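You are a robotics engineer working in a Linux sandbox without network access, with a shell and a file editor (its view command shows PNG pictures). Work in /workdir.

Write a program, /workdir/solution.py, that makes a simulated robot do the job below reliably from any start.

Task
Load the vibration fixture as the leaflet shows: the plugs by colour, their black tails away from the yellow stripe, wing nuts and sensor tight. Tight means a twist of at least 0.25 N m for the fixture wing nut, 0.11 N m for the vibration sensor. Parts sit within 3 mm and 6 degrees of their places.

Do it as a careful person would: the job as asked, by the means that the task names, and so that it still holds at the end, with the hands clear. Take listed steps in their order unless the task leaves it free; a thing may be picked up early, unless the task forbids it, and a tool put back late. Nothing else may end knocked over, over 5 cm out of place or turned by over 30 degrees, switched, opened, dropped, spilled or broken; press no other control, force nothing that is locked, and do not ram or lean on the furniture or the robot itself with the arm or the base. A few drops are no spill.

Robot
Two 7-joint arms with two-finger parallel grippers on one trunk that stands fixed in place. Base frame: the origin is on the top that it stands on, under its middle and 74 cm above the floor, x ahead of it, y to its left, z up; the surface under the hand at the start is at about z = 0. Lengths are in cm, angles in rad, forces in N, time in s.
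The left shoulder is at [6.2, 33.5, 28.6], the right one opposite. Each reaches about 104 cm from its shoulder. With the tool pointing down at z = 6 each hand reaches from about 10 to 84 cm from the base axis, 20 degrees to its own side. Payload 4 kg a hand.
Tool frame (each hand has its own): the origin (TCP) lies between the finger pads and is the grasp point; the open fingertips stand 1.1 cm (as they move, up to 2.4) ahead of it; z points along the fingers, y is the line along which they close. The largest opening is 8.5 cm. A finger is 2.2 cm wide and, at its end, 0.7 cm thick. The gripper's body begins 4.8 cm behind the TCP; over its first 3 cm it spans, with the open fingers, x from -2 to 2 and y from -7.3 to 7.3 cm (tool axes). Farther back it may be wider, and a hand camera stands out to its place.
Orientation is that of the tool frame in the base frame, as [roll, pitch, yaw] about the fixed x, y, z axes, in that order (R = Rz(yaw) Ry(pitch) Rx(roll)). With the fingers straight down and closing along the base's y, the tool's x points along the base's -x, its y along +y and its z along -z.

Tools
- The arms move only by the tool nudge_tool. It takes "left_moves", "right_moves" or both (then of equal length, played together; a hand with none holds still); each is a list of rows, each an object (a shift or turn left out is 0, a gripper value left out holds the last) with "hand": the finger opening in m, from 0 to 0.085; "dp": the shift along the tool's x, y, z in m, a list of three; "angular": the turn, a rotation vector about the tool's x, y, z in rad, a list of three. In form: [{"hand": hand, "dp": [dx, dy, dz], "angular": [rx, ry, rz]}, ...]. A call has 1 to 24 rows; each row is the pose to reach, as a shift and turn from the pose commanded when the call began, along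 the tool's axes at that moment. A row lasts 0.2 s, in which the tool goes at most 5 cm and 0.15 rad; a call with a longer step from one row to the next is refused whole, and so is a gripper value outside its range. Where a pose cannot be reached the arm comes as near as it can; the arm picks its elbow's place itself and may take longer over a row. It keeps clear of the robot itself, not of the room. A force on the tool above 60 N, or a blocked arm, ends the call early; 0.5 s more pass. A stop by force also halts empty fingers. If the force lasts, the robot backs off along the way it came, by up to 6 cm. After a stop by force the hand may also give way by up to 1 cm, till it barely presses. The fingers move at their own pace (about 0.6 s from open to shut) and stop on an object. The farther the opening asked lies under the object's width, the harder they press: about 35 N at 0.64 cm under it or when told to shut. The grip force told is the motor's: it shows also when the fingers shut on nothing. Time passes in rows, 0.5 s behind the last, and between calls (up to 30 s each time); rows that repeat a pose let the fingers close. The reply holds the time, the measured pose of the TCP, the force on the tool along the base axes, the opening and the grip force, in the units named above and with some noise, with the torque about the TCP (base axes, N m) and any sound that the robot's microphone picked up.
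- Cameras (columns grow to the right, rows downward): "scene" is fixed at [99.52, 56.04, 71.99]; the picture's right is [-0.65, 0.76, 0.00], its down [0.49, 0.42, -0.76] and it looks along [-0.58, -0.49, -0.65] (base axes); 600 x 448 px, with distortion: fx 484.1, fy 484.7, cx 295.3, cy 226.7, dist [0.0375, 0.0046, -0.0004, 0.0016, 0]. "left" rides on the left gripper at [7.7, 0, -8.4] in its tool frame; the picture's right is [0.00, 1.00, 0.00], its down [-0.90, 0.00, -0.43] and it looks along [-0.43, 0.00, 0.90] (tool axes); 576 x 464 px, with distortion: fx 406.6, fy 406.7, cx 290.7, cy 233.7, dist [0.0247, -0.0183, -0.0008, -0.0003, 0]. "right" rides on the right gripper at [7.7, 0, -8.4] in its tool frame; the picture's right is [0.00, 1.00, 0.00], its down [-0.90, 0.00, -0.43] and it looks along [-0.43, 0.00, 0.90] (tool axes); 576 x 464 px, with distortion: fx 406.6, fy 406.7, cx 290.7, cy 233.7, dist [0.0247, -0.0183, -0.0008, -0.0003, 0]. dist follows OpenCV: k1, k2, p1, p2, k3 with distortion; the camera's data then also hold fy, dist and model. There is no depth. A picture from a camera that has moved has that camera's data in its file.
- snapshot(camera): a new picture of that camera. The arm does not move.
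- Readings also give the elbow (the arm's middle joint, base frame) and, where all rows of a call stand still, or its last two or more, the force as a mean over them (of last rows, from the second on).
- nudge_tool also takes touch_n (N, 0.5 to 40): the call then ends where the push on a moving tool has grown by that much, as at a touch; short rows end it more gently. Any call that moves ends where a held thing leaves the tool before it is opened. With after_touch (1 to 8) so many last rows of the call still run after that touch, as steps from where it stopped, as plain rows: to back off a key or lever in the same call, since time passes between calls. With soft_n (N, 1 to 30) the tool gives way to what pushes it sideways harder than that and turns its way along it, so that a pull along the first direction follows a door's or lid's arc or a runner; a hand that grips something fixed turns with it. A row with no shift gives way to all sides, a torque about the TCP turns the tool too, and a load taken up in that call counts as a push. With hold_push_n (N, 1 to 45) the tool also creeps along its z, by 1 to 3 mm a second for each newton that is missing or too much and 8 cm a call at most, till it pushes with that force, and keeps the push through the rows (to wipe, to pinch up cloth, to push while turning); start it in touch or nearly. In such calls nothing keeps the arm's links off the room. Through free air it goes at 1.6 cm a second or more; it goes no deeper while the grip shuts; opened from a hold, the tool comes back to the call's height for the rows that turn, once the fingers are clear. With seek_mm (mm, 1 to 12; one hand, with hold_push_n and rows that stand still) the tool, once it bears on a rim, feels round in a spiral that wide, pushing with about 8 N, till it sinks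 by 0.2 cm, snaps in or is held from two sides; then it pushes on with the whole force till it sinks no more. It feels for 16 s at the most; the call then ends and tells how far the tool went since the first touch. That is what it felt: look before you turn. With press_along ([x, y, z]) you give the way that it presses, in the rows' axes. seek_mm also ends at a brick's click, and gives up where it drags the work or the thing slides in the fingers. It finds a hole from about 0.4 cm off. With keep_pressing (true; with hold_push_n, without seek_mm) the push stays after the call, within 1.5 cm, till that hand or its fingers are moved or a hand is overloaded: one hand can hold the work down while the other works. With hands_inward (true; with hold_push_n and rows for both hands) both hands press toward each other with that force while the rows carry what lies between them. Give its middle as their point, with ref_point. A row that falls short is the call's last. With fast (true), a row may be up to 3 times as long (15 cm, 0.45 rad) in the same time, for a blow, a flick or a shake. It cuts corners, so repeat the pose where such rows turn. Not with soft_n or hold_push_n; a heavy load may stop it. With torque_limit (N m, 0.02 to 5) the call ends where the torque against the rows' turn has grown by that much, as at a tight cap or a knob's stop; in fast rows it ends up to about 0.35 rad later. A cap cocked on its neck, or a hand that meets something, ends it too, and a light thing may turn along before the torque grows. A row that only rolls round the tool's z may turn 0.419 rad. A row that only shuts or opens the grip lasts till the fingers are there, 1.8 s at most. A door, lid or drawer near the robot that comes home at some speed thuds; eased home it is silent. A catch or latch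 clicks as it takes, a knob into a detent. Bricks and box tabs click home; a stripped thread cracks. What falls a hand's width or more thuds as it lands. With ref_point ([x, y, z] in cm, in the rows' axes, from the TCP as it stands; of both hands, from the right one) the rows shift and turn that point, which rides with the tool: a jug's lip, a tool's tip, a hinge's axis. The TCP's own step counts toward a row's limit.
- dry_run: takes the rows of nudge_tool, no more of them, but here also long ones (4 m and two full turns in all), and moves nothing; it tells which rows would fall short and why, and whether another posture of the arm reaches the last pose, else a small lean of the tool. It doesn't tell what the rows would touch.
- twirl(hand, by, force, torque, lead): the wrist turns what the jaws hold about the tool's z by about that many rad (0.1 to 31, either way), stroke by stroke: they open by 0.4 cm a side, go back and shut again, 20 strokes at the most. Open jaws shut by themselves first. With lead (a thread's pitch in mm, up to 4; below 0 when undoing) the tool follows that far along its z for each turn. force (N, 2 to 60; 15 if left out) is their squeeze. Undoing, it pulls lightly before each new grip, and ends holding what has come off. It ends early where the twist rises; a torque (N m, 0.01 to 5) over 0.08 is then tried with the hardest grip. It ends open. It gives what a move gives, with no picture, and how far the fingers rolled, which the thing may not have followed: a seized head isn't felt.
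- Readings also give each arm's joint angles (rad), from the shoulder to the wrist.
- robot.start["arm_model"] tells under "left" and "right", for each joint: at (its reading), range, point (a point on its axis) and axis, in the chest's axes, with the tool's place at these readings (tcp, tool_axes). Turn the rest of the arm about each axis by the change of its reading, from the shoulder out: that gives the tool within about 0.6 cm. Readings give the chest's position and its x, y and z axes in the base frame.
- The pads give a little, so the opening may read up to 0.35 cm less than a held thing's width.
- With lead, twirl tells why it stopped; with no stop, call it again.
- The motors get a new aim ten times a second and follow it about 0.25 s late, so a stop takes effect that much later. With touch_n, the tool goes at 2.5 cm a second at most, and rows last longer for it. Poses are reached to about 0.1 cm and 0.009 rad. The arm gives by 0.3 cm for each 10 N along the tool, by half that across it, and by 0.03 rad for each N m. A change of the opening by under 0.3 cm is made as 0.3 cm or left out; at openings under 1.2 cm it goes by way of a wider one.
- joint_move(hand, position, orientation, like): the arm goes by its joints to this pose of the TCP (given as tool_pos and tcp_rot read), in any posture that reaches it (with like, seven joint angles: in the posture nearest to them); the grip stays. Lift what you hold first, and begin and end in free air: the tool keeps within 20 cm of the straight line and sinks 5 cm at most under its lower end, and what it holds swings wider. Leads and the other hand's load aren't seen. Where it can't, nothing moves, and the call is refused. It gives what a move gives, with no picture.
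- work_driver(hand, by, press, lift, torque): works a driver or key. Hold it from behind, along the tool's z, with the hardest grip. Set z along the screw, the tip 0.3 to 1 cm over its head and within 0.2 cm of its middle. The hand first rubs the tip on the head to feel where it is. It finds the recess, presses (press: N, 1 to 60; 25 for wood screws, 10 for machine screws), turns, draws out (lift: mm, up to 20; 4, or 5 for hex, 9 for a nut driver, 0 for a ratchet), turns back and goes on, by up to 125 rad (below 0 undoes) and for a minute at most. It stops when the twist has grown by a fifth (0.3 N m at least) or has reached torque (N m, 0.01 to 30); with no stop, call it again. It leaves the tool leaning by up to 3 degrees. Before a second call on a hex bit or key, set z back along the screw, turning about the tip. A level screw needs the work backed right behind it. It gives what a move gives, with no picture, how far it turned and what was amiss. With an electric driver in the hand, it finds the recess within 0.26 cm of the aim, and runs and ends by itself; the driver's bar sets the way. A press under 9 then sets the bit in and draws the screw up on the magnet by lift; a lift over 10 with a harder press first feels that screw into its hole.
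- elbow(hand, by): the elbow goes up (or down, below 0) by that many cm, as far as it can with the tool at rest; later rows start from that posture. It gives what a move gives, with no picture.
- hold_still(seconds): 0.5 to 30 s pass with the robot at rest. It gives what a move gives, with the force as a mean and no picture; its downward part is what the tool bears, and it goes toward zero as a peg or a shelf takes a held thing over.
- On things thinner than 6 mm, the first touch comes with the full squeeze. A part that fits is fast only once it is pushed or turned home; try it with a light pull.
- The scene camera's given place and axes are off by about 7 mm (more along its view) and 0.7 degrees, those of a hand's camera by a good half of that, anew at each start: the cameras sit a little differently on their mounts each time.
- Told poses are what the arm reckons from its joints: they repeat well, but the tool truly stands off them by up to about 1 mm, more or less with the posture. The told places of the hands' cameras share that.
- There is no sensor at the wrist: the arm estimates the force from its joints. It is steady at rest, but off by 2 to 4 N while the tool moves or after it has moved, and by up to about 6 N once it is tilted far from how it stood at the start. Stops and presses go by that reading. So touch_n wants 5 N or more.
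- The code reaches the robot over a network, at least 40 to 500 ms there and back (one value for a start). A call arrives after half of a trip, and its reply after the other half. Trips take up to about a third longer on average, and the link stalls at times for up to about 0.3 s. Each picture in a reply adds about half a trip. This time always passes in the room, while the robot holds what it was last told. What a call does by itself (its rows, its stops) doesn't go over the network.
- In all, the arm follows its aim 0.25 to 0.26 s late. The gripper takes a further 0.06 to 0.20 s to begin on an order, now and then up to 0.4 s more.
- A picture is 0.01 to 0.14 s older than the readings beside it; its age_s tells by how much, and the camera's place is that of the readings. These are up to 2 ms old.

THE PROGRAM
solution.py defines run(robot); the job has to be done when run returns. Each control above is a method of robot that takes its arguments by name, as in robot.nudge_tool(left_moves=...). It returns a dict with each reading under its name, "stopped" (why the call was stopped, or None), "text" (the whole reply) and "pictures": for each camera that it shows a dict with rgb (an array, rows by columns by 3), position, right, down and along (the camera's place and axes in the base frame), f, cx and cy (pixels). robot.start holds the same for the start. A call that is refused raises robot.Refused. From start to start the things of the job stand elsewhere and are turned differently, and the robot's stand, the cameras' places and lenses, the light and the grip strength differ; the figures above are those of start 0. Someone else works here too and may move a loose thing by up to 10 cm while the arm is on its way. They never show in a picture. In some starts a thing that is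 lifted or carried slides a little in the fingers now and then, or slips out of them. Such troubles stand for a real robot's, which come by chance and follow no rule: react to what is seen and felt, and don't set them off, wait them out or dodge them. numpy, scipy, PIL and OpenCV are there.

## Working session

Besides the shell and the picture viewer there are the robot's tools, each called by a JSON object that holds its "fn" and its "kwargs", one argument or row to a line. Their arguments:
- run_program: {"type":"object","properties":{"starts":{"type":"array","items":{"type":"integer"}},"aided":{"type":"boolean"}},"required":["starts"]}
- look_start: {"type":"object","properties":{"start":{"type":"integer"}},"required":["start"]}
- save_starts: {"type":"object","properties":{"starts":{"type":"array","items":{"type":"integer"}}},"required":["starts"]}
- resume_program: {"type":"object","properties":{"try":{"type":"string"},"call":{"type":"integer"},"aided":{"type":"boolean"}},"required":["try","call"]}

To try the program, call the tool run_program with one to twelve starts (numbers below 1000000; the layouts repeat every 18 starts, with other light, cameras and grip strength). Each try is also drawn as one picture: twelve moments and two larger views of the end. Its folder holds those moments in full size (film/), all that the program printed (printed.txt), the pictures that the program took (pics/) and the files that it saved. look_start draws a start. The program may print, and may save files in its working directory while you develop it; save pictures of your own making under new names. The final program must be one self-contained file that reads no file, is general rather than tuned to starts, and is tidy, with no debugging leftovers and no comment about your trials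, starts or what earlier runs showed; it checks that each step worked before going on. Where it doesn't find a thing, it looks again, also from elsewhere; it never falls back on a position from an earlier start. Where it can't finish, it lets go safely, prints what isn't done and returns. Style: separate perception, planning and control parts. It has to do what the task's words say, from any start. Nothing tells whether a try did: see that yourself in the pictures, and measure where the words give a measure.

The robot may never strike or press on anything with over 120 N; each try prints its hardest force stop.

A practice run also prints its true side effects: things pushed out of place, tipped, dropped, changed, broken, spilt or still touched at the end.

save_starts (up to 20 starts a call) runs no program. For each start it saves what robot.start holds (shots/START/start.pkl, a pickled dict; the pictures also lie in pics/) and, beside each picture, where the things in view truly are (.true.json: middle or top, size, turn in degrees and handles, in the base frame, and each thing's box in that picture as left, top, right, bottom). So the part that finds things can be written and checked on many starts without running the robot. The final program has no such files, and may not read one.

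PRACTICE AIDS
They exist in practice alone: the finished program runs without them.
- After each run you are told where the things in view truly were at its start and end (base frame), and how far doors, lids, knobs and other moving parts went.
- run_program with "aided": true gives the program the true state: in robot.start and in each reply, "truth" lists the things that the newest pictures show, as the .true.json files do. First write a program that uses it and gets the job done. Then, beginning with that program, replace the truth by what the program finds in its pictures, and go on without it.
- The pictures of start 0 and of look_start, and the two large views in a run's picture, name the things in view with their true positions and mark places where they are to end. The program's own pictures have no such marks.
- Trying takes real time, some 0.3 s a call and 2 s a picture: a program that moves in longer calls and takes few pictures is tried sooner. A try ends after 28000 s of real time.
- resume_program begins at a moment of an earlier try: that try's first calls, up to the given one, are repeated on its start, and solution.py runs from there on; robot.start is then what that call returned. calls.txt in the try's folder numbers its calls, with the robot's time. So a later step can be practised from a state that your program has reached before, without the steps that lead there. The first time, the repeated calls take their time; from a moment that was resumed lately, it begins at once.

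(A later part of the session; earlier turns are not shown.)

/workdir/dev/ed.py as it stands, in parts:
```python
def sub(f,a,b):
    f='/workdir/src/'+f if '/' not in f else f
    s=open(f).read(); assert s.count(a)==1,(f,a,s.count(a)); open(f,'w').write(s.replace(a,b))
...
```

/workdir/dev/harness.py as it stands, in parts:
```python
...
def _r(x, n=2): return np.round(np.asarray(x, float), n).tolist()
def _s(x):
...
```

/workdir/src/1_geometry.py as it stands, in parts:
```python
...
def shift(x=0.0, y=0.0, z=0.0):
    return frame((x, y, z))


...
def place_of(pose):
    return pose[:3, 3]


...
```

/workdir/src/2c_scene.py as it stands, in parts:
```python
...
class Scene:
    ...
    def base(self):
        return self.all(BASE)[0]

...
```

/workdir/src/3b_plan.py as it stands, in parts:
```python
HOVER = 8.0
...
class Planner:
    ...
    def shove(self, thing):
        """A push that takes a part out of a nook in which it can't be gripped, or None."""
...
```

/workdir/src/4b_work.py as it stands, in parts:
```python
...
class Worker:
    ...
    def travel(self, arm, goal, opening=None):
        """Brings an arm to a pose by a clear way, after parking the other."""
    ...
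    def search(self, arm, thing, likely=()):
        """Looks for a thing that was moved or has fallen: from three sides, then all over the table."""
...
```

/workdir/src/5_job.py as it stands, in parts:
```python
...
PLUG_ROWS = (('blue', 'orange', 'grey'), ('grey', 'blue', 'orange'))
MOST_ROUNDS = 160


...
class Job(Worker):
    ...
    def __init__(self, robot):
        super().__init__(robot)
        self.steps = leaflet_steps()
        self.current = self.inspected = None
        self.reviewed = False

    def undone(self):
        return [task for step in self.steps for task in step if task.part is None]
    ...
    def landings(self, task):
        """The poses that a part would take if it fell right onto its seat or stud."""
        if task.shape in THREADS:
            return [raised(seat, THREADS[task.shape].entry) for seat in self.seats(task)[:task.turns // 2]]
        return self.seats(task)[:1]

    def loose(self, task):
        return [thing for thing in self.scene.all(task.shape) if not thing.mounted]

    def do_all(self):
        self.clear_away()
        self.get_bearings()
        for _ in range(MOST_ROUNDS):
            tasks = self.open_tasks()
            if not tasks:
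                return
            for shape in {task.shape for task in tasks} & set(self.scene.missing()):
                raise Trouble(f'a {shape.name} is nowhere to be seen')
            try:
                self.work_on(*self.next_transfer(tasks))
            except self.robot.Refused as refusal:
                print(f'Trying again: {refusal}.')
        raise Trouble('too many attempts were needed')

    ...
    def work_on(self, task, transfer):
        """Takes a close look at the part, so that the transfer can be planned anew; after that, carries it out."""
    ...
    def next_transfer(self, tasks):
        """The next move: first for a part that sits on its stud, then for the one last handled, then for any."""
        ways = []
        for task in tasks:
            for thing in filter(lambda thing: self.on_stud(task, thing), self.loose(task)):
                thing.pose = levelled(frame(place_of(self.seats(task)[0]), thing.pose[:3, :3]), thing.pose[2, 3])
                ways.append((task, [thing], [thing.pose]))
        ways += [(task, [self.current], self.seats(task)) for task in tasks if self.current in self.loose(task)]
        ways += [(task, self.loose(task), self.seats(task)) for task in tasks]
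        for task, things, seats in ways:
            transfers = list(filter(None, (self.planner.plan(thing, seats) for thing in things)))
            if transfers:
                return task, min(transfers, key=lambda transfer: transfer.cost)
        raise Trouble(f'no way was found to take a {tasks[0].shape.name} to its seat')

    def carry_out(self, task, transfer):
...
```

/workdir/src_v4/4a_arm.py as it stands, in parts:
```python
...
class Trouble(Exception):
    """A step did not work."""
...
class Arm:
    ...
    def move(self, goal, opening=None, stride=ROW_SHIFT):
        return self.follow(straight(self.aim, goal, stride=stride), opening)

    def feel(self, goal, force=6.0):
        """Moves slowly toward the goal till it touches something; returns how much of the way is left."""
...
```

```bash
cd /workdir && cat src/4b_work.py
```

```text
SURVEY = {'left': [(72, 16), (54, 28), (42, 8), (24, 26), (18, 2)],
          'right': [(20, -22), (30, -50), (42, -28), (66, -6)]}
CALIBRATION_VIEWS = ((30, -2, 0.35), (25, -1, 0.35), (36, 0, 0.0), (30, 0, 0.5), (25, 1, 0.35), (30, 2, 0.35))
SAFE_HEIGHT = 38.0


class Worker:
    """The skills of the two arms: looking round, picking, putting down, mounting and screwing."""

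    def __init__(self, robot):
        self.robot = robot
        self.arms = [Arm(robot, 'left'), Arm(robot, 'right')]
        self.scene = Scene()
        self.planner = Planner(self.scene, self.arms)
        self.active = None

    # Moving about

    def rest_pose(self, arm):
        outward = np.sign(arm.reach.shoulder[1])
        return shift(30, 55 * outward, 42) @ about_z(PI + 0.73 * outward) @ DOWN

    def clear_away(self):
        """Takes both hands up and out of the way."""
        for arm in self.arms:
            arm.move(raised(arm.aim, max(42 - arm.aim[2, 3], 0)))
            arm.swing_to(self.rest_pose(arm))

    def park(self):
        if self.active is not None:
            self.travel(self.active, self.rest_pose(self.active), 8.5)
            self.active = None

    def travel(self, arm, goal, opening=None):
        """Brings an arm to a pose by a clear way, after parking the other."""
        if arm is not self.active:
            self.park()
            self.active = arm
        for attempt in range(4):
            space = self.planner.space(arm, max(arm.width, opening or 0), arm.load, arm.holds)
            poses = space.route(arm.aim, goal)
            stopped = arm.follow(poses, opening, trust=min(0.3 + 0.1 * len(poses), 0.8)) if poses else 'no clear way'
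            if not stopped:
                arm.raise_elbow()
                return
            if not poses and opening is not None and arm.width > opening + 0.3:
                arm.grip(opening)
            elif attempt or stopped != 'fell short':
                self.withdraw(arm)
        raise Trouble(f'the {arm.side} arm could not get to its place ({stopped})')

    def withdraw(self, arm):
        """Lifts the hand clear, toward the shoulder where it must, and swings the arm to its rest."""
        inward = unit((arm.reach.shoulder - place_of(arm.aim)) * (1, 1, 0))
        for height in (min(arm.aim[2, 3] + 10, SAFE_HEIGHT), SAFE_HEIGHT):
            lifted = [frame(inward * way) @ raised(arm.aim, max(height - arm.aim[2, 3], 0)) for way in range(0, 25, 3)]
            arm.move(next((pose for pose in lifted if arm.reach.posture(pose)), lifted[0]))
        arm.swing_to(self.rest_pose(arm))

    # Looking round

    def view_of(self, arm, target, distance, turned=0.0, slanted=0.0):
        """A list with one picture of a spot, or an empty one if the arm can't get a look at it."""
        for tool in self.planner.viewpoints(arm, np.r_[target[:2], 0], distance, turned, slanted)[:4]:
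            if self.planner.space(arm, 8.5, arm.load, arm.holds).route(arm.aim, tool):
                with suppress(Trouble):
                    self.travel(arm, tool, None if arm.load else 8.5)
                    return [arm.look()]
        return []

    def survey(self, round_number):
        """Pictures of the whole table; each further round looks from other places."""
        offset = np.array([(0, 0), (7, 7), (-7, -7)][round_number % 3])
        views = {arm: [view for spot in SURVEY[arm.side] for view in self.view_of(arm, spot + offset, 50, round_number)]
                 for arm in self.arms}
        self.scene.take_stock(sum(views.values(), []))
        return views

    def get_bearings(self):
        """Finds the kit, and how each camera sits on its hand."""
        views = {arm: [] for arm in self.arms}
        for round_number in range(3):
            for arm, more in self.survey(round_number).items():
                views[arm] += more
            if not self.scene.missing():
                break
        if {BASE, LEAFLET} & set(self.scene.missing()):
            raise Trouble('the fixture base or the leaflet was not found')
        for arm in reversed(self.arms):
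            self.calibrate(arm)
            for view in views[arm]:
                view.remount(arm.mount)
        self.scene.sharpen(sum(views.values(), []))

    def calibrate(self, arm):
        base = self.scene.base
        for _ in range(3):
            views = [view for way in CALIBRATION_VIEWS for view in self.view_of(arm, base.middle, *way)]
            mount, support = calibrate(views, base, self.scene.besides(base)) if len(views) > 3 else (None, 0.0)
            if support > 0.4:
                arm.mount = mount
                return
            self.find_fixture(arm)
        raise Trouble(f'the {arm.side} camera could not be calibrated on the fixture base')

    def find_fixture(self, arm):
        """Looks for the fixture from farther off, in case it was moved."""
        for view in self.view_of(arm, self.scene.base.middle, 45):
            self.scene.track_fixture(view, search=True)

    def search(self, arm, thing, likely=()):
        """Looks for a thing that was moved or has fallen: from three sides, then all over the table."""
        self.scene.things.remove(thing)
        lookers = sorted(self.arms, key=lambda other: other is not arm)
        for looker, (spot, distance) in itertools.product(lookers, ((thing.middle, 32), (self.scene.base.middle, 40))):
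            views = [view for turned, slanted in ((0, 0), (1.8, 0.5), (-1.8, 0.5))
                     for view in self.view_of(looker, spot, distance, turned, slanted)]
            if len(views) > 1 and self.scene.relocate(views, thing, spot, likely):
                return
        for round_number in range(3):
            if thing.shape in self.scene.missing():
                self.survey(round_number)

    def inspect(self, arm, thing):
        """Measures a loose thing from the hand's present pose; tells whether it is still about where it was."""
        views, expected = [arm.look()], thing.middle
        if thing.shape is NUT or not thing.on_mat:
            space = self.planner.space(arm, arm.width)
            for tool in [tool for tool in (arm.aim @ shift(y=4), arm.aim @ shift(y=-4)) if space.allows(tool, 0.5)][:1]:
                arm.move(tool)
                views.append(arm.look())
        if self.scene.recognise(views, thing):
            return True
        self.search(arm, thing)
        return thing in self.scene.things and np.linalg.norm(thing.middle - expected) < 0.5

    # Picking and putting down

    def pick(self, transfer):
        """Grips a thing from the hover above it and lifts it; tells whether it is in the hand."""
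        arm, grip, thing, tool, lift = transfer.arm, transfer.grip, transfer.thing, transfer.pick, transfer.lift
        self.travel(arm, tool @ shift(z=-3.2), grip.opening)
        if grip.by_tips:
            reached = 0.3 < arm.feel(raised(tool, -0.9)) < 1.1
            arm.move(raised(arm.aim, -0.02))
        else:
            reached = arm.feel(tool) < 0.25
        if reached:
            arm.grip(grip.width - 0.6 if grip.by_tips else 0)
        if reached and (0.3 if grip.rough else grip.width - 0.3) < arm.width < grip.width + 0.35:
            beside = place_of(inverse(arm.pose) @ tool) * (not grip.by_tips)
            arm.holds = shift(beside[0], 0, beside[2]) @ grip.holds
            if thing.on_mat:
                arm.load = thing
                arm.move(lift @ arm.aim, stride=1.5)
                return True
            if transfer.in_place:
                arm.load = thing
                arm.feel(raised(arm.aim, -0.6))
                return True
            if self.work_free(arm, thing, lift):
                return True
        arm.release(grip.opening)
        arm.move(arm.aim @ shift(z=-HOVER))
        return False

    def work_free(self, arm, thing, lift):
        """Lifts a fallen part with care; tells whether it came free."""
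        start, arm.load = arm.aim, thing
        if arm.feel(lift @ start, 20.0) < 0.5:
            return True
        arm.feel(start)
        return False

    def put_down(self, transfer):
        """Sets what the hand holds on the mat, lets go and backs off."""
        arm, thing, grip = transfer.arm, transfer.thing, transfer.grip
        place = transfer.goal @ inverse(arm.holds)
        self.travel(arm, raised(place, transfer.lead))
        arm.feel(raised(place, -0.8), 5.0)
        arm.release(grip.opening + 0.6)
        arm.move(arm.aim @ shift(z=-5) if grip.rough else raised(arm.aim, 5))
        thing.pose, thing.rest, thing.failed_grips = transfer.outcome.pose, transfer.outcome.rest, []
        thing.stopovers.append(place_of(thing.floor))

    def let_go(self, arm):
        """Sets down what the hand holds on whatever is right under it."""
        opening = arm.width + 1.3
        with suppress(Slipped):
            arm.feel(raised(arm.aim, -0.5 - arm.load.boxes.lowest().min()), 5.0)
        arm.release(opening)
        arm.move(raised(arm.aim, 8))

    # Mounting

    def sight(self, transfer, seat):
        """Carries the part over its seat, and measures the fixture and the part's place in the fingers."""
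        arm, thing = transfer.arm, transfer.thing
        for _ in range(3):
            self.travel(arm, raised(seat(), transfer.lead) @ inverse(arm.holds))
            view = arm.look()
            thing.pose = view.tool @ arm.holds
            if not self.scene.track_held(view, thing):
                raise Trouble(f'the {thing.shape.name} is not seen in the fingers')
            arm.holds = inverse(view.tool) @ thing.pose
            if self.scene.track_fixture(view):
                return view
            self.find_fixture(arm)
        raise Trouble('the fixture is not seen where it was')

    def align(self, arm, pose):
        """Brings the held part down to a pose, again and again till the arm's readings put it there."""
        tool, half_length = pose @ inverse(arm.holds), STUD_X if arm.load.shape in BEAMS else 0.0
        for attempt in range(4):
            if attempt:
                arm.move(raised(tool, 0.6))
            arm.follow(straight(arm.aim, tool, stride=0.6) + [tool], trust=0.7)
            reached = arm.pose @ arm.holds
            miss, twist = (place_of(pose) - place_of(reached))[:2], wrap(yaw_of(pose) - yaw_of(reached))
            if np.linalg.norm(miss) + abs(twist) * half_length < 0.06 + 0.004 * half_length + 0.015 * attempt:
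                return

    def slide_on(self, arm, seat):
        """Lowers a saddle or the bar over both studs; tells whether it got down to its seat."""
        self.align(arm, raised(seat, STUD_TOP + 0.5 - seat[2, 3]))
        goal = raised(seat, -0.5) @ inverse(arm.holds)
        for force in (6.0, 10.0, 14.0):
            arm.feel(goal, force)
            height = arm.load.pose[2, 3]
            if height < seat[2, 3] + 0.3:
                return True
            if height > STUD_TOP - 0.5:
                break
        return False

    def lay_in(self, arm, seat):
        """Lowers a plug into its pocket; tells whether it got down between the ribs."""
        self.align(arm, raised(seat, 1.4))
        return arm.feel(raised(seat, -0.05) @ inverse(arm.holds), 5.0) < 0.65

    def start_on(self, arm, seat):
        """Sets a nut or the sensor on its stud; tells whether the stud went into it."""
        thread = THREADS[arm.load.shape]
        self.align(arm, raised(seat, thread.stud + 0.6))
        touched = arm.feel(raised(seat, thread.entry - 0.5) @ inverse(arm.holds)) > 0.1
        return touched and arm.load.pose[2, 3] < seat[2, 3] + (thread.entry + thread.stud) / 2

    def screw_down(self, arm, seat, stroke):
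        """Turns a started part stroke by stroke; tells whether it became tight."""
        shape, holds = arm.load.shape, arm.holds
        thread, arm.load = THREADS[shape], None
        centred = frame(place_of(arm.pose @ holds), arm.aim[:3, :3])
        arm.move(raised(arm.aim, 0.1))
        lowest, sink = (seat @ inverse(holds))[2, 3], thread.pitch * stroke / (2 * PI)
        for number in range(int((thread.entry + 0.5) / sink)):
            start, left = arm.aim, stroke
            step = 0.4 if (number + 3) * sink < thread.entry else 0.2
            while left > 0.03 and arm.roll(left, step, np.clip(arm.aim[2, 3] - lowest, 0, sink * left / stroke),
                                           torque_limit=thread.stop_twist):
                if self.proves_tight(arm, thread):
                    return True
                left = stroke - apart(start, arm.aim)[1]
            arm.grip(thread.opening)
            arm.roll(-stroke, 0.4)
            arm.move(raised(centred, arm.aim[2, 3] - centred[2, 3]))
            arm.grip(NUT_SPAN - 0.7 if shape is NUT and stroke < PI and number % 2 == 0 else 0)
            if arm.width < 1.0:
                break
        return False

    def proves_tight(self, arm, thread):
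        """Takes a fresh grip, so that no twist is left in the arm, and tries whether the part resists the proof twist."""
        squeeze = arm.width - 0.7
        arm.grip(thread.opening)
        arm.grip(squeeze)
        return 'torque' in (arm.roll(0.45, 0.05, torque_limit=thread.proof_twist) or '')
```

```bash
cd /workdir && cat src/4a_arm.py src/2c_scene.py src/3a_reach.py
```

```text
# ======================================================================================
# Control
# ======================================================================================

class Trouble(Exception):
    """A step did not work."""


class Slipped(Exception):
    """What the hand held has left it."""


class Arm:
    """One arm with its gripper and camera; keeps track of the commanded pose (its aim)."""

    def __init__(self, robot, side):
        self.robot, self.side = robot, side
        self.reach = Reach(robot.start, side)
        self.reply, self.bias = robot.start, np.zeros(3)
        self.aim = self.pose
        self.mount = np.eye(4)
        self.load, self.holds = None, None

    def reading(self, name):
        return np.array(self.reply[f'{self.side}_{name}'], float)

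    @property
    def pose(self):
        rotation = Rotation.from_euler('xyz', self.reading('tcp_rot')).as_matrix()
        return frame(self.reading('tool_pos') + self.bias, rotation)

    @property
    def width(self):
        return float(self.reading('width'))

    def accept(self, reply, goal, trust=0.0):
        """Takes note of a move's reply; returns why the move ended short of its goal, or None.

        Rows count from the commanded pose, which isn't told: so the aim moves some way (trust) toward the reading.
        """
        self.reply, stopped = reply, reply['stopped']
        distance, angle = apart(goal, self.pose)
        if not stopped and (distance > 0.5 or angle > 0.06):
            stopped = 'fell short'
        miss = np.r_[place_of(self.pose) - place_of(goal), rotation_vector(self.pose @ inverse(goal))]
        self.aim = self.pose if stopped else nudged(goal, trust * miss * (1, 1, 1, 0.6, 0.6, 0.6))
        if self.load is not None:
            self.load.pose = self.aim @ self.holds
            if 'left the tool' in (stopped or '') or self.width < 0.3:
                raise Slipped(f'the {self.load.shape.name} slipped out of the fingers')
        return stopped

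    def play(self, steps, goal, opening=None, trust=0.0, **options):
        """One call of rows, each a shift and a rotation vector from the present aim."""
        rows = [{'dp': (np.array(way) / 100).tolist(), 'angular': [float(part) for part in spin]} for way, spin in steps]
        if opening is not None:
            rows[0]['hand'] = float(np.clip(opening, 0, 8.5)) / 100
        return self.accept(self.robot.nudge_tool(**{f'{self.side}_moves': rows}, **options), goal, trust)

    def follow(self, poses, opening=None, **options):
        """Moves through the poses; returns why it stopped early, or None."""
        for part in np.array_split(poses, np.ceil(len(poses) / 24)):
            steps = [inverse(self.aim) @ pose for pose in part]
            stopped = self.play([(place_of(step), rotation_vector(step)) for step in steps], part[-1], opening, **options)
            if stopped:
                return stopped
        return None

    def move(self, goal, opening=None, stride=ROW_SHIFT):
        return self.follow(straight(self.aim, goal, stride=stride), opening)

    def feel(self, goal, force=6.0):
        """Moves slowly toward the goal till it touches something; returns how much of the way is left."""
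        start = self.aim
        poses = straight(start, goal, stride=0.5)
        stopped = self.follow(poses, touch_n=force)
        way = place_of(goal) - place_of(start)
        left = (place_of(goal) - place_of(self.aim)) @ unit(way)
        if stopped and "row's line" in stopped:
            self.aim = frame(-left * unit(way)) @ goal
        return left

    def roll(self, angle, step, sink=0.0, **options):
        """Turns about the tool's axis while sinking along it."""
        count = int(np.ceil(abs(angle) / step))
        steps = [((0, 0, sink * k), (0, 0, angle * k)) for k in np.arange(1, count + 1) / count]
        return self.play(steps, self.aim @ shift(z=sink) @ about_z(angle), **options)

    def grip(self, opening):
        self.follow([self.aim] * 2, opening)

    def release(self, opening):
        self.load = None
        self.grip(opening)

    def swing_to(self, goal):
        """Goes by the joints to a pose in free air, ending with the elbow up."""
        return self.accept(self.robot.joint_move(
            hand=self.side, position=place_of(goal).tolist(), like=self.reach.posture(goal)[0].tolist(),
            orientation=Rotation.from_matrix(goal[:3, :3]).as_euler('xyz').tolist()), goal)

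    def raise_elbow(self):
        posture = self.reach.posture(self.aim)
        if posture is not None and posture[1][2] - self.reading('elbow')[2] > 3:
            self.accept(self.robot.elbow(hand=self.side, by=float(posture[1][2] - self.reading('elbow')[2])), self.aim)

    def look(self):
        """A picture with the arm at rest; the arm's position readings are kept in step with its camera's."""
        self.follow([self.aim])
        view = View(self.robot.snapshot(camera=self.side)['pictures'][self.side], self.width, self.mount)
        drift = 0.4 * (place_of(view.tool) - place_of(self.pose))
        self.bias, self.aim = self.bias + drift, frame(drift) @ self.aim
        return view


KIT = {BASE: 1, LEAFLET: 1, SADDLE: 2, BAR: 1, **{shape: 2 for shape in PLUGS.values()}, SENSOR: 1, NUT: 2}
RECOGNISED = 0.5


def least_support(shape):
    """The support that a close picture gives to a true pose at the least; a nut's sides mirror the mat."""
    return 0.25 if shape is NUT else 0.5


def convincing(thing):
    """Whether a finding can be believed; among the fixture's greys a grey part is told by its outline."""
    by_outline = thing.shape in (NUT, PLUGS['grey']) and thing.support > 0.7
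    return thing.score > (0.3 if by_outline else RECOGNISED) and thing.support > least_support(thing.shape)


class Scene:
    """What is known of the table: where the things of the kit are, and where the mat is."""

    def __init__(self):
        self.things, self.ground = [], Ground()

    def all(self, shape):
        return [thing for thing in self.things if thing.shape is shape]

    def besides(self, *left_out):
        return [thing for thing in self.things if thing not in left_out]

    @property
    def base(self):
        return self.all(BASE)[0]

    @property
    def stack(self):
        return [self.base] + [thing for thing in self.things if thing.mounted]

    def missing(self):
        return [shape for shape, count in KIT.items() if len(self.all(shape)) < count]

    def take_stock(self, views):
        """Looks in the pictures for what is missing of the kit."""
        for view in views:
            self.ground.add(view)
        for shape in self.missing():
            if shape is LEAFLET:
                found = [self.ground.board(base.middle) for base in self.all(BASE)]
            else:
                rests = [rest for rest in shape.rests if rest in ('level', 'upright')]
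                found = [thing for view in views for thing in find_resting(
                    [Clues(view, self.things)], shape, ground_point(view), 0.8 * view.eye[2], rests, count=3)]
            for thing in sorted(found, key=lambda thing: -thing.score):
                if thing.score > RECOGNISED and shape in self.missing() and not self.overlaps(thing):
                    self.things.append(thing)
                    self.ground.add_footprint(thing)

    def overlaps(self, thing):
        return any(thing.boxes.grown(-0.15).touches(other.boxes.grown(-0.15))
                   for other in self.besides(thing) if thing.shape is not LEAFLET)

    def sharpen(self, views):
        """Fits all things anew to the pictures that show them."""
        for thing in self.things:
            showing = [view for view in views if shown(view, thing) > (0.2 if thing.shape is LEAFLET else 0.9)]
            if showing and thing.shape is not BASE:
                fitted = refine(showing, thing, self.besides(thing), 1.2)
                if fitted.support > 0.4:
                    thing.pose = fitted.pose

    def adopt(self, thing, found):
        """Gives a thing the pose of the best of some findings, if that is good enough; tells whether it was."""
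        found = list(filter(convincing, found))
        if not found:
            return False
        best = max(found, key=lambda guess: guess.score + 0.05 * (guess.floor[2, 2] > 0.99999))
        if thing.shape in BEAMS and best.pose[:3, 0] @ thing.pose[:3, 0] < 0:
            best.pose = best.pose @ about_z(PI)
        thing.pose, thing.rest, thing.score, thing.support = best.pose, best.rest, best.score, best.support
        return True

    def recognise(self, views, thing):
        """Measures a loose thing anew in close pictures; tells whether it is still about where it was."""
        clues = [Clues(view, self.besides(thing)) for view in views]
        if thing.on_mat:
            return self.adopt(thing, find_resting(clues, thing.shape, thing.middle, 3.0, thing.shape.rests))
        return self.adopt(thing, [judged(refine(views, thing, self.besides(thing), 0.3, free=True), clues)])

    def relocate(self, views, thing, spot, likely):
        """Finds a missing thing near a spot, or at a likely pose, in pictures from several sides; tells if it did."""
        shape, clues = thing.shape, [Clues(view, self.things) for view in views]
        perched = [guess for level in [PLATE] + [bar.pose[2, 3] + BAR_THICKNESS for bar in self.all(BAR) if bar.mounted]
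                   for guess in find_resting(clues, shape, self.base.middle, 12.0, shape.rests, 2, level)]
        found = find_resting(clues, shape, spot, 16.0, shape.rests, 2) + list(filter(self.bears, perched))
        rough = sorted(perched, key=lambda guess: -guess.score)[:3] + Swarm(clues, shape).climb(spot, 16.0)
        found += [settle(clues, guess) for guess in rough]
        found += [judged(refine(views, nearest_rest(shape, pose), self.things, 0.25), clues) for pose in likely]
        if self.adopt(thing, found):
            self.things.append(thing)
        return thing in self.things

    def bears(self, thing):
        """Whether the fixture is right under a thing's middle."""
        under = apply(thing.floor, [(0, 0, -0.3)])
        return any(part.shape.encloses(apply(inverse(part.pose), under), 0.0)[0] for part in self.stack)

    def fixture(self):
        """The base with all that is mounted on it, as one thing."""
        back = inverse(self.base.pose)
        solids = [solid.moved(back @ part.pose) for part in self.stack[1:] for solid in part.shape.solids]
        return Thing(Shape('fixture', BASE.solids + solids), self.base.pose)

    def track_fixture(self, view, search=False):
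        """Corrects the fixture's pose by a picture; tells whether it was seen there."""
        fixture, others = self.fixture(), self.besides(*self.stack)
        if search:
            found = find_resting([Clues(view, others)], fixture.shape, fixture.middle, 14.0, ['level'])
            fixture = found[0] if found else fixture
        fitted = refine([view], fixture, others, 0.25)
        self.base.support = fitted.support
        if fitted.support < 0.33:
            return False
        change = fitted.pose @ inverse(self.base.pose)
        for part in self.stack:
            part.pose = change @ part.pose
        return True

    def track_part(self, view, part):
        """Corrects the pose of a part on the fixture by a picture; tells whether it was seen there."""
        fitted = refine([view], part, self.besides(part), 0.25)
        part.support = fitted.support
        if fitted.support < 0.6 * least_support(part.shape) or coverage(view, fitted, self.besides(part)) < 0.5:
            return False
        part.pose = fitted.pose
        return True

    def track_turn(self, view, part):
        """Finds how a screwed-on part is turned on its stud."""
        guesses = [Thing(part.shape, part.pose @ about_z(angle), part.rest) for angle in np.arange(12) * PI / 12]
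        best = max((refine([view], guess, self.besides(part), 0.1) for guess in guesses), key=lambda fit: fit.support)
        part.pose, part.support = frame(place_of(part.pose), best.pose[:3, :3]), best.support

    def track_held(self, view, thing):
        """Corrects the pose of a thing in the fingers, where it may have slid; tells whether it was seen there."""
        pads, others = view.tool @ shift(z=1.5), self.besides(thing)
        spin = 0.1 if thing.shape is NUT else 0.02

        def fit(start, spread, reaches):
            def moved(change):
                return Thing(thing.shape, pads @ nudged(start, change) @ inverse(pads) @ thing.pose)

            change, support = fit_edges(lambda change: [(view, moved(change))], spread, reaches, others)
            return support * coverage(view, moved(change)), moved(change).pose

        merit, pose = fit(np.eye(4), (0.15, 0.06, 0.1, 0.01, 0.03, spin), (8, 5, 3, 2, 2))
        swing = 0.01 if thing.shape in THREADS else 0.12
        starts = [shift(x) for x in (0, -0.5, 0.5, -1, 1)]
        starts += [about_z(k * spin * 1.5) if thing.shape is NUT else shift(z=0.4) @ about_y(k * swing / 2)
                   for k in range(-2, 3)]
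        slid = max((fit(start, (0.6, 0.06, 0.4, 0.01, swing, spin), (14, 8, 4, 2, 2)) for start in starts),
                   key=lambda result: result[0])
        if slid[0] > merit + (0.03 if thing.shape in BEAMS else 0.25):
            merit, pose = slid
        thing.pose, thing.support = pose, merit
        return merit > (0.15 if thing.shape in THREADS else 0.35)


# ======================================================================================
# Planning
# ======================================================================================

ROW_SHIFT, ROW_TURN = 4.0, 0.14


class Reach:
    """Kinematics of one arm with its elbow up."""

    def __init__(self, start, side):
        model = start['arm_model'][side]
        points = np.array(model['point']) + start['chest position']
        self.shoulder = points[1]
        self.upper, self.fore = np.linalg.norm(points[3] - points[1]), np.linalg.norm(points[5] - points[3])
        self.hand = np.linalg.norm(np.array(model['tcp']) + start['chest position'] - points[5])
        back, signs = np.eye(4), []
        for axis, angle in zip(unit(np.array(model['axis'])), model['at']):
            signs.append(np.sign((back[:3, :3] @ axis).sum()))
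            back = back @ turn(-angle * axis)
        self.signs = np.array(signs)
        self.tool_at_zero = back[:3, :3] @ np.array(model['tool_axes']).T

    def posture(self, tool):
        """Joint angles, elbow and wrist for a tool pose, or None where the arm can't take it."""
        wrist = place_of(tool) - self.hand * tool[:3, 2]
        x, y, z = wrist - self.shoulder
        out, span = np.hypot(x, y), np.sqrt(x * x + y * y + z * z)
        if not (26.0 < span < self.upper + self.fore - 1.2 and out > 16.0):
            return None
        azimuth = np.arctan2(y, x)
        bend = PI - np.arccos((self.upper ** 2 + self.fore ** 2 - span ** 2) / (2 * self.upper * self.fore))
        lean = np.arctan2(out, z) - np.arctan2(self.fore * np.sin(bend), self.upper + self.fore * np.cos(bend))
        rest = (about_z(azimuth) @ about_y(lean + bend))[:3, :3].T @ tool[:3, :3] @ self.tool_at_zero.T
        joints = np.array([azimuth, lean, 0, bend, np.arctan2(rest[1, 2], rest[0, 2]),
                           np.arccos(np.clip(rest[2, 2], -1, 1)), np.arctan2(rest[2, 1], -rest[2, 0])])
        if abs(azimuth) > 2.4 or abs(joints[4]) > 2.2 or not 0.2 < joints[5] < 1.97 or abs(joints[6]) > 2.97:
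            return None
        elbow = self.shoulder + self.upper * apply(about_z(azimuth) @ about_y(lean), UP)
        return joints * self.signs, elbow, wrist

    def strain(self, tool):
        """How near a reachable pose comes to the arm's limits: 0 is at ease."""
        joints = abs(self.posture(tool)[0])
        near = np.array([joints[6] - 2.4, 0.75 - joints[3], joints[3] - 2.2, 0.5 - joints[5], joints[5] - 1.7])
        return 4 * np.maximum(near, 0).sum()

    @staticmethod
    def forearm(elbow, wrist):
        along = unit(elbow - wrist)
        across = unit(np.cross(UP, along))
        return Boxes((elbow + wrist)[None] / 2, np.c_[along, across, np.cross(along, across)][None],
                     np.array([[np.linalg.norm(elbow - wrist) / 2, 5.0, 4.8]]))


def straight(start, goal, long_way=False, stride=ROW_SHIFT):
    """Evenly spaced poses after start up to goal; the tool's tilt and spin change separately."""
    tilts, spins = [], []
    for pose in (start, goal):
        axis = np.cross(-UP, pose[:3, 2])
        size = np.linalg.norm(axis)
        tilts.append(axis * (np.arctan2(size, -pose[2, 2]) / max(size, 1e-9)))
        spins.append(yaw_of(turn(-tilts[-1]) @ pose @ DOWN))
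    tilt, spin, way = tilts[1] - tilts[0], wrap(spins[1] - spins[0]), place_of(goal) - place_of(start)
    if long_way:
        spin -= 2 * PI * np.sign(spin)
    count = int(np.ceil(max(np.linalg.norm(way) / stride, (np.linalg.norm(tilt) + abs(spin)) / ROW_TURN, 1e-6)))
    return [frame(place_of(start) + way * k) @ turn(tilts[0] + tilt * k) @ about_z(spins[0] + spin * k) @ DOWN
            for k in np.arange(1, count + 1) / count]


class Space:
    """Where one arm may go among given obstacles, with its opening and what it holds."""

    def __init__(self, reach, obstacles, opening, load=None):
        self.reach, self.obstacles, self.load = reach, obstacles, load
        self.fingers, self.hand = finger_boxes(opening), hand_boxes(opening)

    def allows(self, tool, margin=0.0):
        posture = self.reach.posture(tool)
        if posture is None:
            return False
        hand = Boxes.join([self.hand.at(tool).grown(0.25), Reach.forearm(*posture[1:])])
        near = self.fingers.at(tool)
        if self.load is not None:
            near = Boxes.join([near, self.load.at(tool)])
        return (hand.lowest().min() > 0.5 + margin and near.lowest().min() > margin - 0.45
                and not Boxes.join([hand, near]).touches(self.obstacles, margin))

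    def passable(self, start, poses, margin):
        """Whether the arm can follow the poses; less room is asked close to both ends."""
        postures = [self.reach.posture(pose) for pose in poses]
        if any(posture is None for posture in postures):
            return False
        first = self.reach.posture(start)
        joints = [posture[0] for posture in ([first] if first else []) + postures]
        if len(joints) > 1 and abs(np.diff(joints, axis=0)).max() > 0.8:
            return False
        ends = np.array([place_of(start), place_of(poses[-1])])
        for before, pose in zip([start] + poses, poses):
            for probe in (straight(before, pose, stride=2.0) if place_of(pose)[2] < 22 else [pose]):
                from_ends = np.linalg.norm(ends[:, :2] - place_of(probe)[:2], axis=1).min()
                if not self.allows(probe, min(margin, 0.3 * from_ends)):
                    return False
        return True

    def route(self, start, goal, margin=1.0):
        """The lowest clear way between two poses, as a list of rows; None if there is none."""
        climb = goal[2, 3] - start[2, 3]
        lifts = list(itertools.product((0, 4, 9, 16, 26, 36), repeat=2))
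        lifts += [(max(climb, 0) + more, max(-climb, 0) + more) for more in (0, 2)]
        lifts.sort(key=lambda lift: sum(lift) + 2 * max(lift[0], lift[1] + climb))
        for detour in (False, True):
            for rise, fall in lifts:
                leave, arrive = raised(start, rise), raised(goal, fall)
                if (rise and not self.allows(leave)) or (fall and not self.allows(arrive)):
                    continue
                for long_way in (False, True):
                    across = self.swept(leave, arrive, long_way) if detour else straight(leave, arrive, long_way)
                    poses = (straight(start, leave) if rise else []) + across + (straight(arrive, goal) if fall else [])
                    if self.passable(start, poses, margin):
                        return poses
        return None

    def swept(self, start, goal, long_way):
        """Like a straight way, but on an arc about the shoulder that leans toward the arm's easy working radius."""
        ends = np.array([complex(*(place_of(pose) - self.reach.shoulder)[:2]) for pose in (start, goal)])
        poses = straight(start, goal, long_way, ROW_SHIFT / 2)
        swept = []
        for k, pose in zip(np.arange(1, len(poses) + 1) / len(poses), poses):
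            radius, azimuth = abs(ends) @ (1 - k, k), np.angle(ends) @ (1 - k, k)
            leeway = 0.2 * abs(ends[1] - ends[0])
            radius += np.clip(45 - radius, -leeway, leeway) * np.sin(PI * k)
            x, y = self.reach.shoulder[:2] + radius * np.array([np.cos(azimuth), np.sin(azimuth)])
            swept.append(frame((x, y, pose[2, 3]), pose[:3, :3]))
        return swept


def looking_at(target, distance, yaw, slant=0.0):
    """Tool pose whose camera sees the target in mid picture; at slant 0 it looks straight down."""
    rotation = about_z(yaw) @ DOWN @ about_y(0.445 - slant)
    return frame(target) @ rotation @ frame(-apply(CAMERA_ON_TOOL, (0, 0, distance)))




def shows_whole(tool, thing):
    """Whether the hand's camera has all of a thing in its picture, and looks down on it steeply enough."""
    camera = tool @ CAMERA_ON_TOOL
    corners = apply(inverse(camera) @ thing.pose, thing.shape.corners)
    return bool((abs(corners[:, :2]) < (0.62, 0.5) * corners[:, 2:]).all()
                and unit(place_of(camera) - thing.middle)[2] > 0.75)
```

```bash
cd /workdir && cat dev/harness.py dev/shv.py dev/lg.sh dev/ed.py; ls dev runs
```

```text
# ---- development harness ----
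import pickle, time, traceback, functools
_log = open('log.txt', 'w'); _depth = [0]; _meta = []; _job = [None]; _truth = [None]; _sim = [0]
_open = [False]
def P(*a):
    print('\n' * _open[0] + '  ' * _depth[0] + ' '.join(map(str, a)), file=_log, flush=True, end='' if a[0] == '.' else '\n'); _open[0] = a[0] == '.'
def _r(x, n=2): return np.round(np.asarray(x, float), n).tolist()
def _s(x):
    if isinstance(x, Thing): return f'<{x.shape.name} {x.rest} {_r(x.middle)} yaw {np.degrees(yaw_of(x.floor)):.1f} t{np.degrees(np.arccos(min(x.floor[2, 2], 1))):.0f} s{x.score:.2f}/{x.support:.2f}>'
    if isinstance(x, Transfer): return f'<T {x.arm.side} {_s(x.thing)} grip {_r(x.grip.name)} to {_r(place_of(x.goal), 1)} {x.outcome.rest if x.outcome else "seat"} st{x.stroke:.1f} c{x.cost:.1f}>'
    if isinstance(x, Arm): return x.side
    if isinstance(x, Thread): return ''
    if isinstance(x, Task): return x.name
    if isinstance(x, View): return f'v{x.n}'
    if isinstance(x, np.ndarray): return str(_r(place_of(x)) if x.shape == (4, 4) else _r(x))
    if isinstance(x, (list, tuple)): return '[' + ','.join(map(_s, x[:9])) + ']'
    if isinstance(x, float): return f'{x:.2f}'
    if isinstance(x, dict) or callable(x): return '..'
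    return str(x)[:90]
def _truth_of(t):
    T = [u for u in _truth[0] or [] if t.shape.name.split()[-1] in u['name'] and t.shape.name.split()[0] in u['name']]
    if not T: return ''
    u = min(T, key=lambda u: np.linalg.norm(np.array(u['centre']) - t.middle)); return f"TRUE {u['centre']} yaw {u['yaw']} tilt {u['tilt']} z {u['foot_top_z']}"
def _trace(cls, name, brief=False):
    f = getattr(cls, name)
    @functools.wraps(f)
    def g(self, *a, **k):
        if not brief: P(name, *map(_s, a))
        before = [(x, x.pose.copy()) for x in a if isinstance(x, Thing)] or ([(self.base, self.base.pose.copy())] if name == 'track_fixture' else [])
        _depth[0] += 1; t = time.process_time()
        try: r = f(self, *a, **k)
        except Exception as e:
            P('!!', type(e).__name__, e); raise
        finally: _depth[0] -= 1
        more = ''.join(f' d{_r(place_of(inverse(p) @ x.pose))} r{_r(np.degrees(rotation_vector(inverse(p) @ x.pose)), 1)} sup{x.support:.2f} {_truth_of(x)}' for x, p in before if cls is Scene)
        if brief: P(name, *map(_s, a), '->', _s(r), more, f'cpu{time.process_time() - t:.1f}')
        elif r is not None: P('=>', name, _s(r))
        if cls is Scene and _meta: _meta[-1]['after'] = _state()
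        return r
    setattr(cls, name, g)
def _state(): return [(t.shape.name, t.pose.copy(), t.rest, t.mounted) for t in _job[0].scene.things]
for n in 'survey calibrate search inspect pick put_down let_go work_free withdraw sight slide_on lay_in start_on screw_down proves_tight'.split():
    if hasattr(Worker, n): _trace(Worker, n)
for n in ('mount', 'put_back', 'review_plugs'): _trace(Job, n)
_trace(Job, 'next_transfer', True)
for n in 'take_stock sharpen recognise relocate track_fixture track_part track_held track_turn'.split(): _trace(Scene, n, True)
_accept = Arm.accept
def _accept2(self, reply, goal, trust=0.0):
    self.reply = reply; p = self.pose
    print(' e', _r(place_of(p) - place_of(goal)), _r(rotation_vector(p @ inverse(goal)) * 1000, 0), file=_log, flush=True); _open[0] = False
    return _accept(self, reply, goal, trust)
Arm.accept = _accept2
_look = Arm.look
def _look2(self):
    v = _look(self); v.n = len(_meta)
    _meta.append(dict(side=self.side, tool=v.tool, width=v.opening, mount=self.mount, state=_state(), truth=_truth[0], time=_sim[0], holds=self.holds))
    pickle.dump(_meta, open('meta.pkl', 'wb')); return v
Arm.look = _look2
DROP = 0.0
OVER = {NUT: 0.55, SENSOR: 0.65, SADDLE: 0.0, BAR: 0.0, **{s: 0.1 for s in PLUGS.values()}}
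_sight = Worker.sight
def _sight2(self, transfer, seat):
    """practice only: let the part fall somewhere over the fixture"""
    arm, thing = transfer.arm, transfer.thing
    if _rng.random() < OVER.get(thing.shape, 0):
        for _ in range(10):
            spot = apply(self.scene.base.pose, (_rng.uniform(-10, 10), _rng.uniform(-5, 5), 0))
            pose = raised(seat(), transfer.lead); pose[:2, 3] = spot[:2]; goal = pose @ inverse(arm.holds)
            if self.planner.space(arm, arm.width + 1, thing, arm.holds).route(arm.aim, goal):
                self.travel(arm, goal); P('INJECTED at', _r(apply(inverse(self.scene.base.pose), spot), 1))
                arm.load = None; arm.grip(arm.width + 1.0); thing.pose = pose
                raise Slipped(f'INJECTED {thing.shape.name}')
    return _sight(self, transfer, seat)
Worker.sight = _sight2
_rng = np.random.default_rng(); _fuse = [None, None, 0]
def _drop_now(n, k):
    """practice only: open the fingers at a random moment of a carry"""
    arm = next((a for a in _job[0].arms if a.load is not None), None) if _job[0] and hasattr(_job[0], 'arms') else None
    if arm is None: _fuse[0] = None; return False
    if _fuse[0] is None:
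        _fuse[:] = [arm, _rng.integers(6, 26) if _rng.random() < DROP else 1e9, 0]
    rows = k.get(arm.side + '_moves')
    if not rows: return False
    weight = min(1.0, 10 / len(rows)); left = (_fuse[1] - _fuse[2]) / weight; _fuse[2] += len(rows) * weight
    if left >= len(rows): return False
    i = max(int(left), 0); rows[i]['hand'] = min(arm.width + 1.0, 8.5) / 100; del rows[i + 2:]; k.pop('touch_n', None); _fuse[1] = 1e9
    if len(rows) < i + 2: rows.append(dict(rows[-1]))
    return True
class _Robot:
    def __init__(s, r): s._r = r; s.start = r.start; s.Refused = r.Refused
    def __getattr__(s, n):
        def call(**k):
            drop = _drop_now(n, k)
            r = getattr(s._r, n)(**k)
            if drop: r = dict(r, stopped='INJECTED: the held thing left the tool')
            _truth[0] = r.get('truth', _truth[0]); _sim[0] = r.get('time_s', _sim[0])
            h = k.get('hand') or ('left' if 'left_moves' in k else 'right' if 'right_moves' in k else None)
            if h:
                rows = k.get(h + '_moves', []); st = (r['stopped'] or '').replace('stopped in ', '').split(';')[0].replace('the force on the tool changed by as much as was asked', 'TOUCH')[:60]
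                opts = {a: b for a, b in k.items() if a not in ('left_moves', 'right_moves', 'hand', 'position', 'orientation', 'like')}
                snd = [l for l in r['text'].split('\n') if 'sound' in l.lower() or 'heard' in l.lower()]
                P('.', r['time_s'], n[:5], h[0], len(rows), *([f"h{rows[0]['hand'] * 100:.1f}"] if rows and 'hand' in rows[0] else []), opts or '', r[h + '_tool_pos'], 'w', r[h + '_width'], 'F', r[h + '_wrist_force'], 'Mz', r[h + '_moment'][2], 'q', _r(r[h + '_joint angles'][2::2], 1), st, *snd)
            return r
        return call
_run = run
_init = Job.__init__
def _init2(self, robot): _job[0] = self; _init(self, robot)
Job.__init__ = _init2
def run(robot):
    t = time.time()
    try: _run(_Robot(robot))
    except Exception:
        P(traceback.format_exc()); print(traceback.format_exc()[-600:])
    pickle.dump(_meta, open('meta.pkl', 'wb'))
    P('END sim', _sim[0], 'real', round(time.time() - t), 'cpu', round(time.process_time()), 'undone', [t.name for t in _job[0].undone()])
import sys; _a=sys.argv[1:]; sys.argv=sys.argv[:1]
exec(open('/workdir/dev/fall.py').read())
rng=np.random.default_rng(3)
def H_(s): return s and f'{s.arm.side[0]} {s.name} c{s.cost:.0f}'
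for upto in (11,9):
  n=0
  while n<8:
    k=int(rng.integers(18)); j,task=setup(k,upto); th=sample(j,task,rng,PLATE); l=apply(inverse(j.scene.base.pose),th.middle)
    if l[1]<0 or abs(l[0])>7 or j.planner.plan(th,j.seats(task)): continue
    n+=1; t0=time.time(); print(k,th.shape.name,th.rest,np.round(l,1),H_(j.planner.shove(th)),f'{time.time()-t0:.0f}s',flush=True)
for upto in (8,4):
  for i in range(4):
    k=int(rng.integers(18)); j,task=setup(k,upto); sc=j.scene; th=j.loose(task)[0]; S=th.shape; y=rng.choice((-1,1))*(5.6+(1.6 if S is BAR else 2.3))
    th.pose=sc.base.pose@shift(rng.uniform(-2,2),y); tr=j.planner.plan(th,j.seats(task)); t0=time.time()
    print(k,S.name,round(y,1),bool(tr),H_(j.planner.shove(th)),f'{time.time()-t0:.0f}s',flush=True)
#!/bin/bash
# compact log
for d in "$@"; do echo "== $d"; grep -v "^ *\. " /workdir/runs/$d/log.txt | sed -E 's/^( *)(pick|mount [a-z ]+|sight|put_down|inspect [a-z]+) <.*/\1\2/; s/ cpu[0-9.]+$//; s/ level / /g; s/ z \[[^]]*\]//' | grep -vE "^ *(=> (sight|inspect True|pick True|survey)|sight$|pick$|inspect|calibrate|survey|sharpen)" | cut -c1-${W:-210}; done
def sub(f,a,b):
    f='/workdir/src/'+f if '/' not in f else f
    s=open(f).read(); assert s.count(a)==1,(f,a,s.count(a)); open(f,'w').write(s.replace(a,b))
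def redef(f,name,new,indent=4):
    """replace the def/class block called name"""
    import re
    f='/workdir/src/'+f; L=open(f).read().split('\n'); pad=' '*indent
    i=[k for k,l in enumerate(L) if re.match(pad+r'(def|class) '+name+r'\b',l)]; assert len(i)==1,(name,i); i=i[0]
    j=i+1
    while j<len(L) and (not L[j].strip() or L[j].startswith(pad+' ')): j+=1
    while not L[j-1].strip(): j-=1
    L[i:j]=new.strip('\n').split('\n') if new.strip() else []; open(f,'w').write('\n'.join(L))
dev:
cal.py
cal1.py
colstat.py
dbg1.py
dim_base.py
dim_pad.py
dim_parts.py
dim_plug2.py
dims.py
ed.py
explib.py
fall.py
flip.py
flt.sh
gather.py
harness.py
held.py
held2.py
kin0.py
land.py
lg.sh
loc.py
mont.py
mounts.pkl
mounts2.pkl
mounts3.pkl
pads.py
pk.py
plan1.py
plan2.py
plan3.py
plan4.py
plan5.py
pv.py
rel.py
rolllib.py
rv.py
shv.py
stock.py
stuck.py
surv1.py
t1.py
t2.py
t3.py
t4.py
t5.py
t6.py
t7.py
t8.py
t9.py
topview.py
trunk.py
trunk2.py
trunk3.py
zoom.py

runs:
002_start1
003_start0
004_start0
005_start0
006_start0
007_start0
008_start0
009_start0
010_start0
011_start0
012_start0
013_start0
014_start0
015_start0
016_start10
016_start13
016_start16
016_start2
016_start4
016_start8
017_start10
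017_start2
017_start7
017_start9
018_start2
018_start3
018_start7
019_start2
019_start3
019_start7
020_start0
020_start1
020_start11
020_start12
020_start14
020_start15
020_start16
020_start2
020_start3
020_start4
020_start5
020_start9
021_start0
023_start0
023_start14
023_start8
024_start0
024_start14
024_start3
024_start8
025_start0
025_start14
025_start3
025_start8
026_start0
026_start11
026_start14
026_start3
026_start4
026_start8
027_start1
027_start13
027_start15
027_start2
027_start5
027_start7
028_start1
028_start10
028_start12
028_start16
028_start17
028_start5
028_start6
028_start9
029_start0
029_start11
029_start13
029_start14
029_start3
029_start4
029_start6
029_start8
z.png
```

```bash
cd /workdir && cp -r src src_v5 && python - <<'P'
exec(open('dev/ed.py').read())
sub('4b_work.py','''    def let_go(self, arm):''','''    def push_out(self, shove):
        """Pushes a part along with shut fingers, gently, and backs off."""
        arm = shove.arm
        self.travel(arm, shove.start @ shift(z=-HOVER), 0.0)
        if arm.feel(shove.start) < 0.3:
            arm.feel(shove.way @ arm.aim, 12.0)
        arm.move(arm.aim @ shift(z=-HOVER))

    def let_go(self, arm):''')
sub('5_job.py','''MOST_ROUNDS = 160
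''','''MOST_ROUNDS, MOST_DEAD_ENDS = 160, 6
''')
sub('5_job.py','''        self.reviewed = False

    def undone''','''        self.reviewed, self.dead_ends = False, 0

    def undone''')
sub('5_job.py','''            try:
                self.work_on(*self.next_transfer(tasks))
''','''            try:
                if move := self.next_transfer(tasks):
                    self.work_on(*move)
                else:
                    self.get_unstuck(tasks[self.dead_ends % len(tasks)])
''')
sub('5_job.py','''        raise Trouble(f'no way was found to take a {tasks[0].shape.name} to its seat')
''','''        return None

    def get_unstuck(self, task):
        """For a part that no grip can take: pushes it out of its nook if that is possible, and looks at it anew."""
        self.dead_ends += 1
        if self.dead_ends > MOST_DEAD_ENDS:
            raise Trouble(f'no way was found to take a {task.shape.name} to its seat')
        thing = min(self.loose(task), key=lambda thing: np.linalg.norm(thing.middle - self.scene.base.middle))
        if shove := self.planner.shove(thing):
            thing.failed_grips.append(shove.name)
            with suppress(Trouble):
                self.push_out(shove)
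        self.search(self.active or self.arms[0], thing, self.landings(task))
''')
sub('5_job.py','''        """The next move: first for a part that sits on its stud, then for the one last handled, then for any."""''','''        """The next task and move, or None: first for a part on its stud, then for the one last handled, then for any."""''')
s=open('dev/harness.py').read()
s=s.replace("put_down let_go work_free","put_down push_out let_go work_free").replace("('mount', 'put_back', 'review_plugs')","('mount', 'put_back', 'review_plugs', 'get_unstuck')")
s=s.replace("    if isinstance(x, Arm): return x.side","    if isinstance(x, Shove): return f'<S {x.arm.side} {_s(x.thing)} {x.name} way {_r(place_of(x.way))} c{x.cost:.1f}>'\n    if isinstance(x, Arm): return x.side")
open('dev/harness.py','w').write(s)
P
./build.sh dev; cat dev/plan2.py; cat dev/fall.py
```

```text
2428 lines
__name__='x'
exec(open('/workdir/dev/plan1.py').read())
for k in map(int,sys.argv[1:]):
    r=fake(k); j=Job(r); T=true_things(truth_of(k)); sc=j.scene; sc.things=T; t0=time.time()
    rng=np.random.default_rng(k)
    P=sc.ground.points; lf=sc.all(LEAFLET)[0]
    m=(P[...,0]>3)&(P[...,0]<88)&(P[...,1]<40)&(P[...,1]>(-58 if abs(lf.middle[0])>55 and k in(11,14,15) else -38)); loc=apply(inverse(lf.pose),P)
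    sc.ground.mat[:]=m&~((abs(loc[...,0])<24)&(loc[...,1]>0))
    for a in j.arms: a.aim=j.rest_pose(a)
    line=f'{k}:'
    for step in j.steps:
        j.current=None
        for n in range(12):
            tasks=[t for t in step if t.part is None]
            if not tasks: break
            try: task,tr=j.next_transfer(tasks)
            except Trouble as e: line+=f' FAIL({tasks[0].name})'; t=[t for t in sc.all(tasks[0].shape) if not t.mounted][0]; t.pose=j.seats(tasks[0])[0]; t.mounted=True; tasks[0].part=t; continue
            j.current=th=tr.thing
            for a in j.arms: a.aim=j.rest_pose(a)
            tr.arm.aim=raised(tr.place,8)
            line+=f" {task.name.split()[-1][:3]}{tr.arm.side[0].upper()}{'' if not tr.outcome else '>'+tr.outcome.rest[:2]}{'q'*(0<tr.stroke<3)}:{tr.cost:.0f}"
            if tr.outcome: th.pose,th.rest=tr.outcome.pose,tr.outcome.rest
            else: th.pose=j.seats(task)[0] if th.shape is SADDLE else tr.goal; th.mounted=True; task.part=th
    print(line,f'{time.time()-t0:.0f}s',flush=True)
__name__='x'
exec(open('/workdir/dev/plan1.py').read())
def setup(k,upto):
    r=fake(k); j=Job(r); sc=j.scene; sc.things=true_things(truth_of(k))
    P=sc.ground.points; lf=sc.all(LEAFLET)[0]
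    m=(P[...,0]>3)&(P[...,0]<88)&(P[...,1]<40)&(P[...,1]>(-58 if abs(lf.middle[0])>55 and k in(11,14,15) else -38)); loc=apply(inverse(lf.pose),P)
    sc.ground.mat[:]=m&~((abs(loc[...,0])<24)&(loc[...,1]>0))
    for a in j.arms: a.aim=j.rest_pose(a)
    T=[t for s in j.steps for t in s]
    for t in T[:upto]:
        th=j.loose(t)[0]; th.pose=j.seats(t)[0]; th.mounted=True; t.part=th
        if th.shape is NUT: th.rest='upright'
    return j,T[upto]
def sample(j,task,rng,level):
    sc=j.scene; th=j.loose(task)[0]; S=th.shape
    while True:
        rest=rng.choice(list(S.rests)); p=sc.base.pose@shift(rng.uniform(-10.4,10.4),rng.uniform(-5.4,5.4),level)@about_z(rng.uniform(-PI,PI))@S.rests[rest]
        t=Thing(S,p,str(rest))
        if level>0 and not sc.bears(t): continue
        pts=apply(p,np.vstack([S.corners,S.inner_points[0]]))
        if any(o.shape.encloses(apply(inverse(o.pose),pts),0.03).any() for o in sc.stack): continue
        th.pose,th.rest=p,str(rest); return th
if __name__=='x' and len(sys.argv)>1:
    rng=np.random.default_rng(1)
    for upto,level,n in ((11,PLATE,16),(9,PLATE,16),(11,9.82,6),(9,9.82,8),(5,PLATE,8)):
        out=[]; t0=time.time()
        for i in range(n):
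            k=int(rng.integers(18)); j,task=setup(k,upto); th=sample(j,task,rng,level); j.current=th
            tr=j.planner.plan(th,j.seats(task)); l=apply(inverse(j.scene.base.pose),th.middle)
            out.append(f"{'ok' if tr else 'NO'}:{k}:{th.rest[:8]}({l[0]:.0f},{l[1]:.1f})")
        print(task.name,level,sum(o[0]=='o' for o in out),'/',n,f'{time.time()-t0:.0f}s',[o for o in out if o[0]=='N'],flush=True)
```

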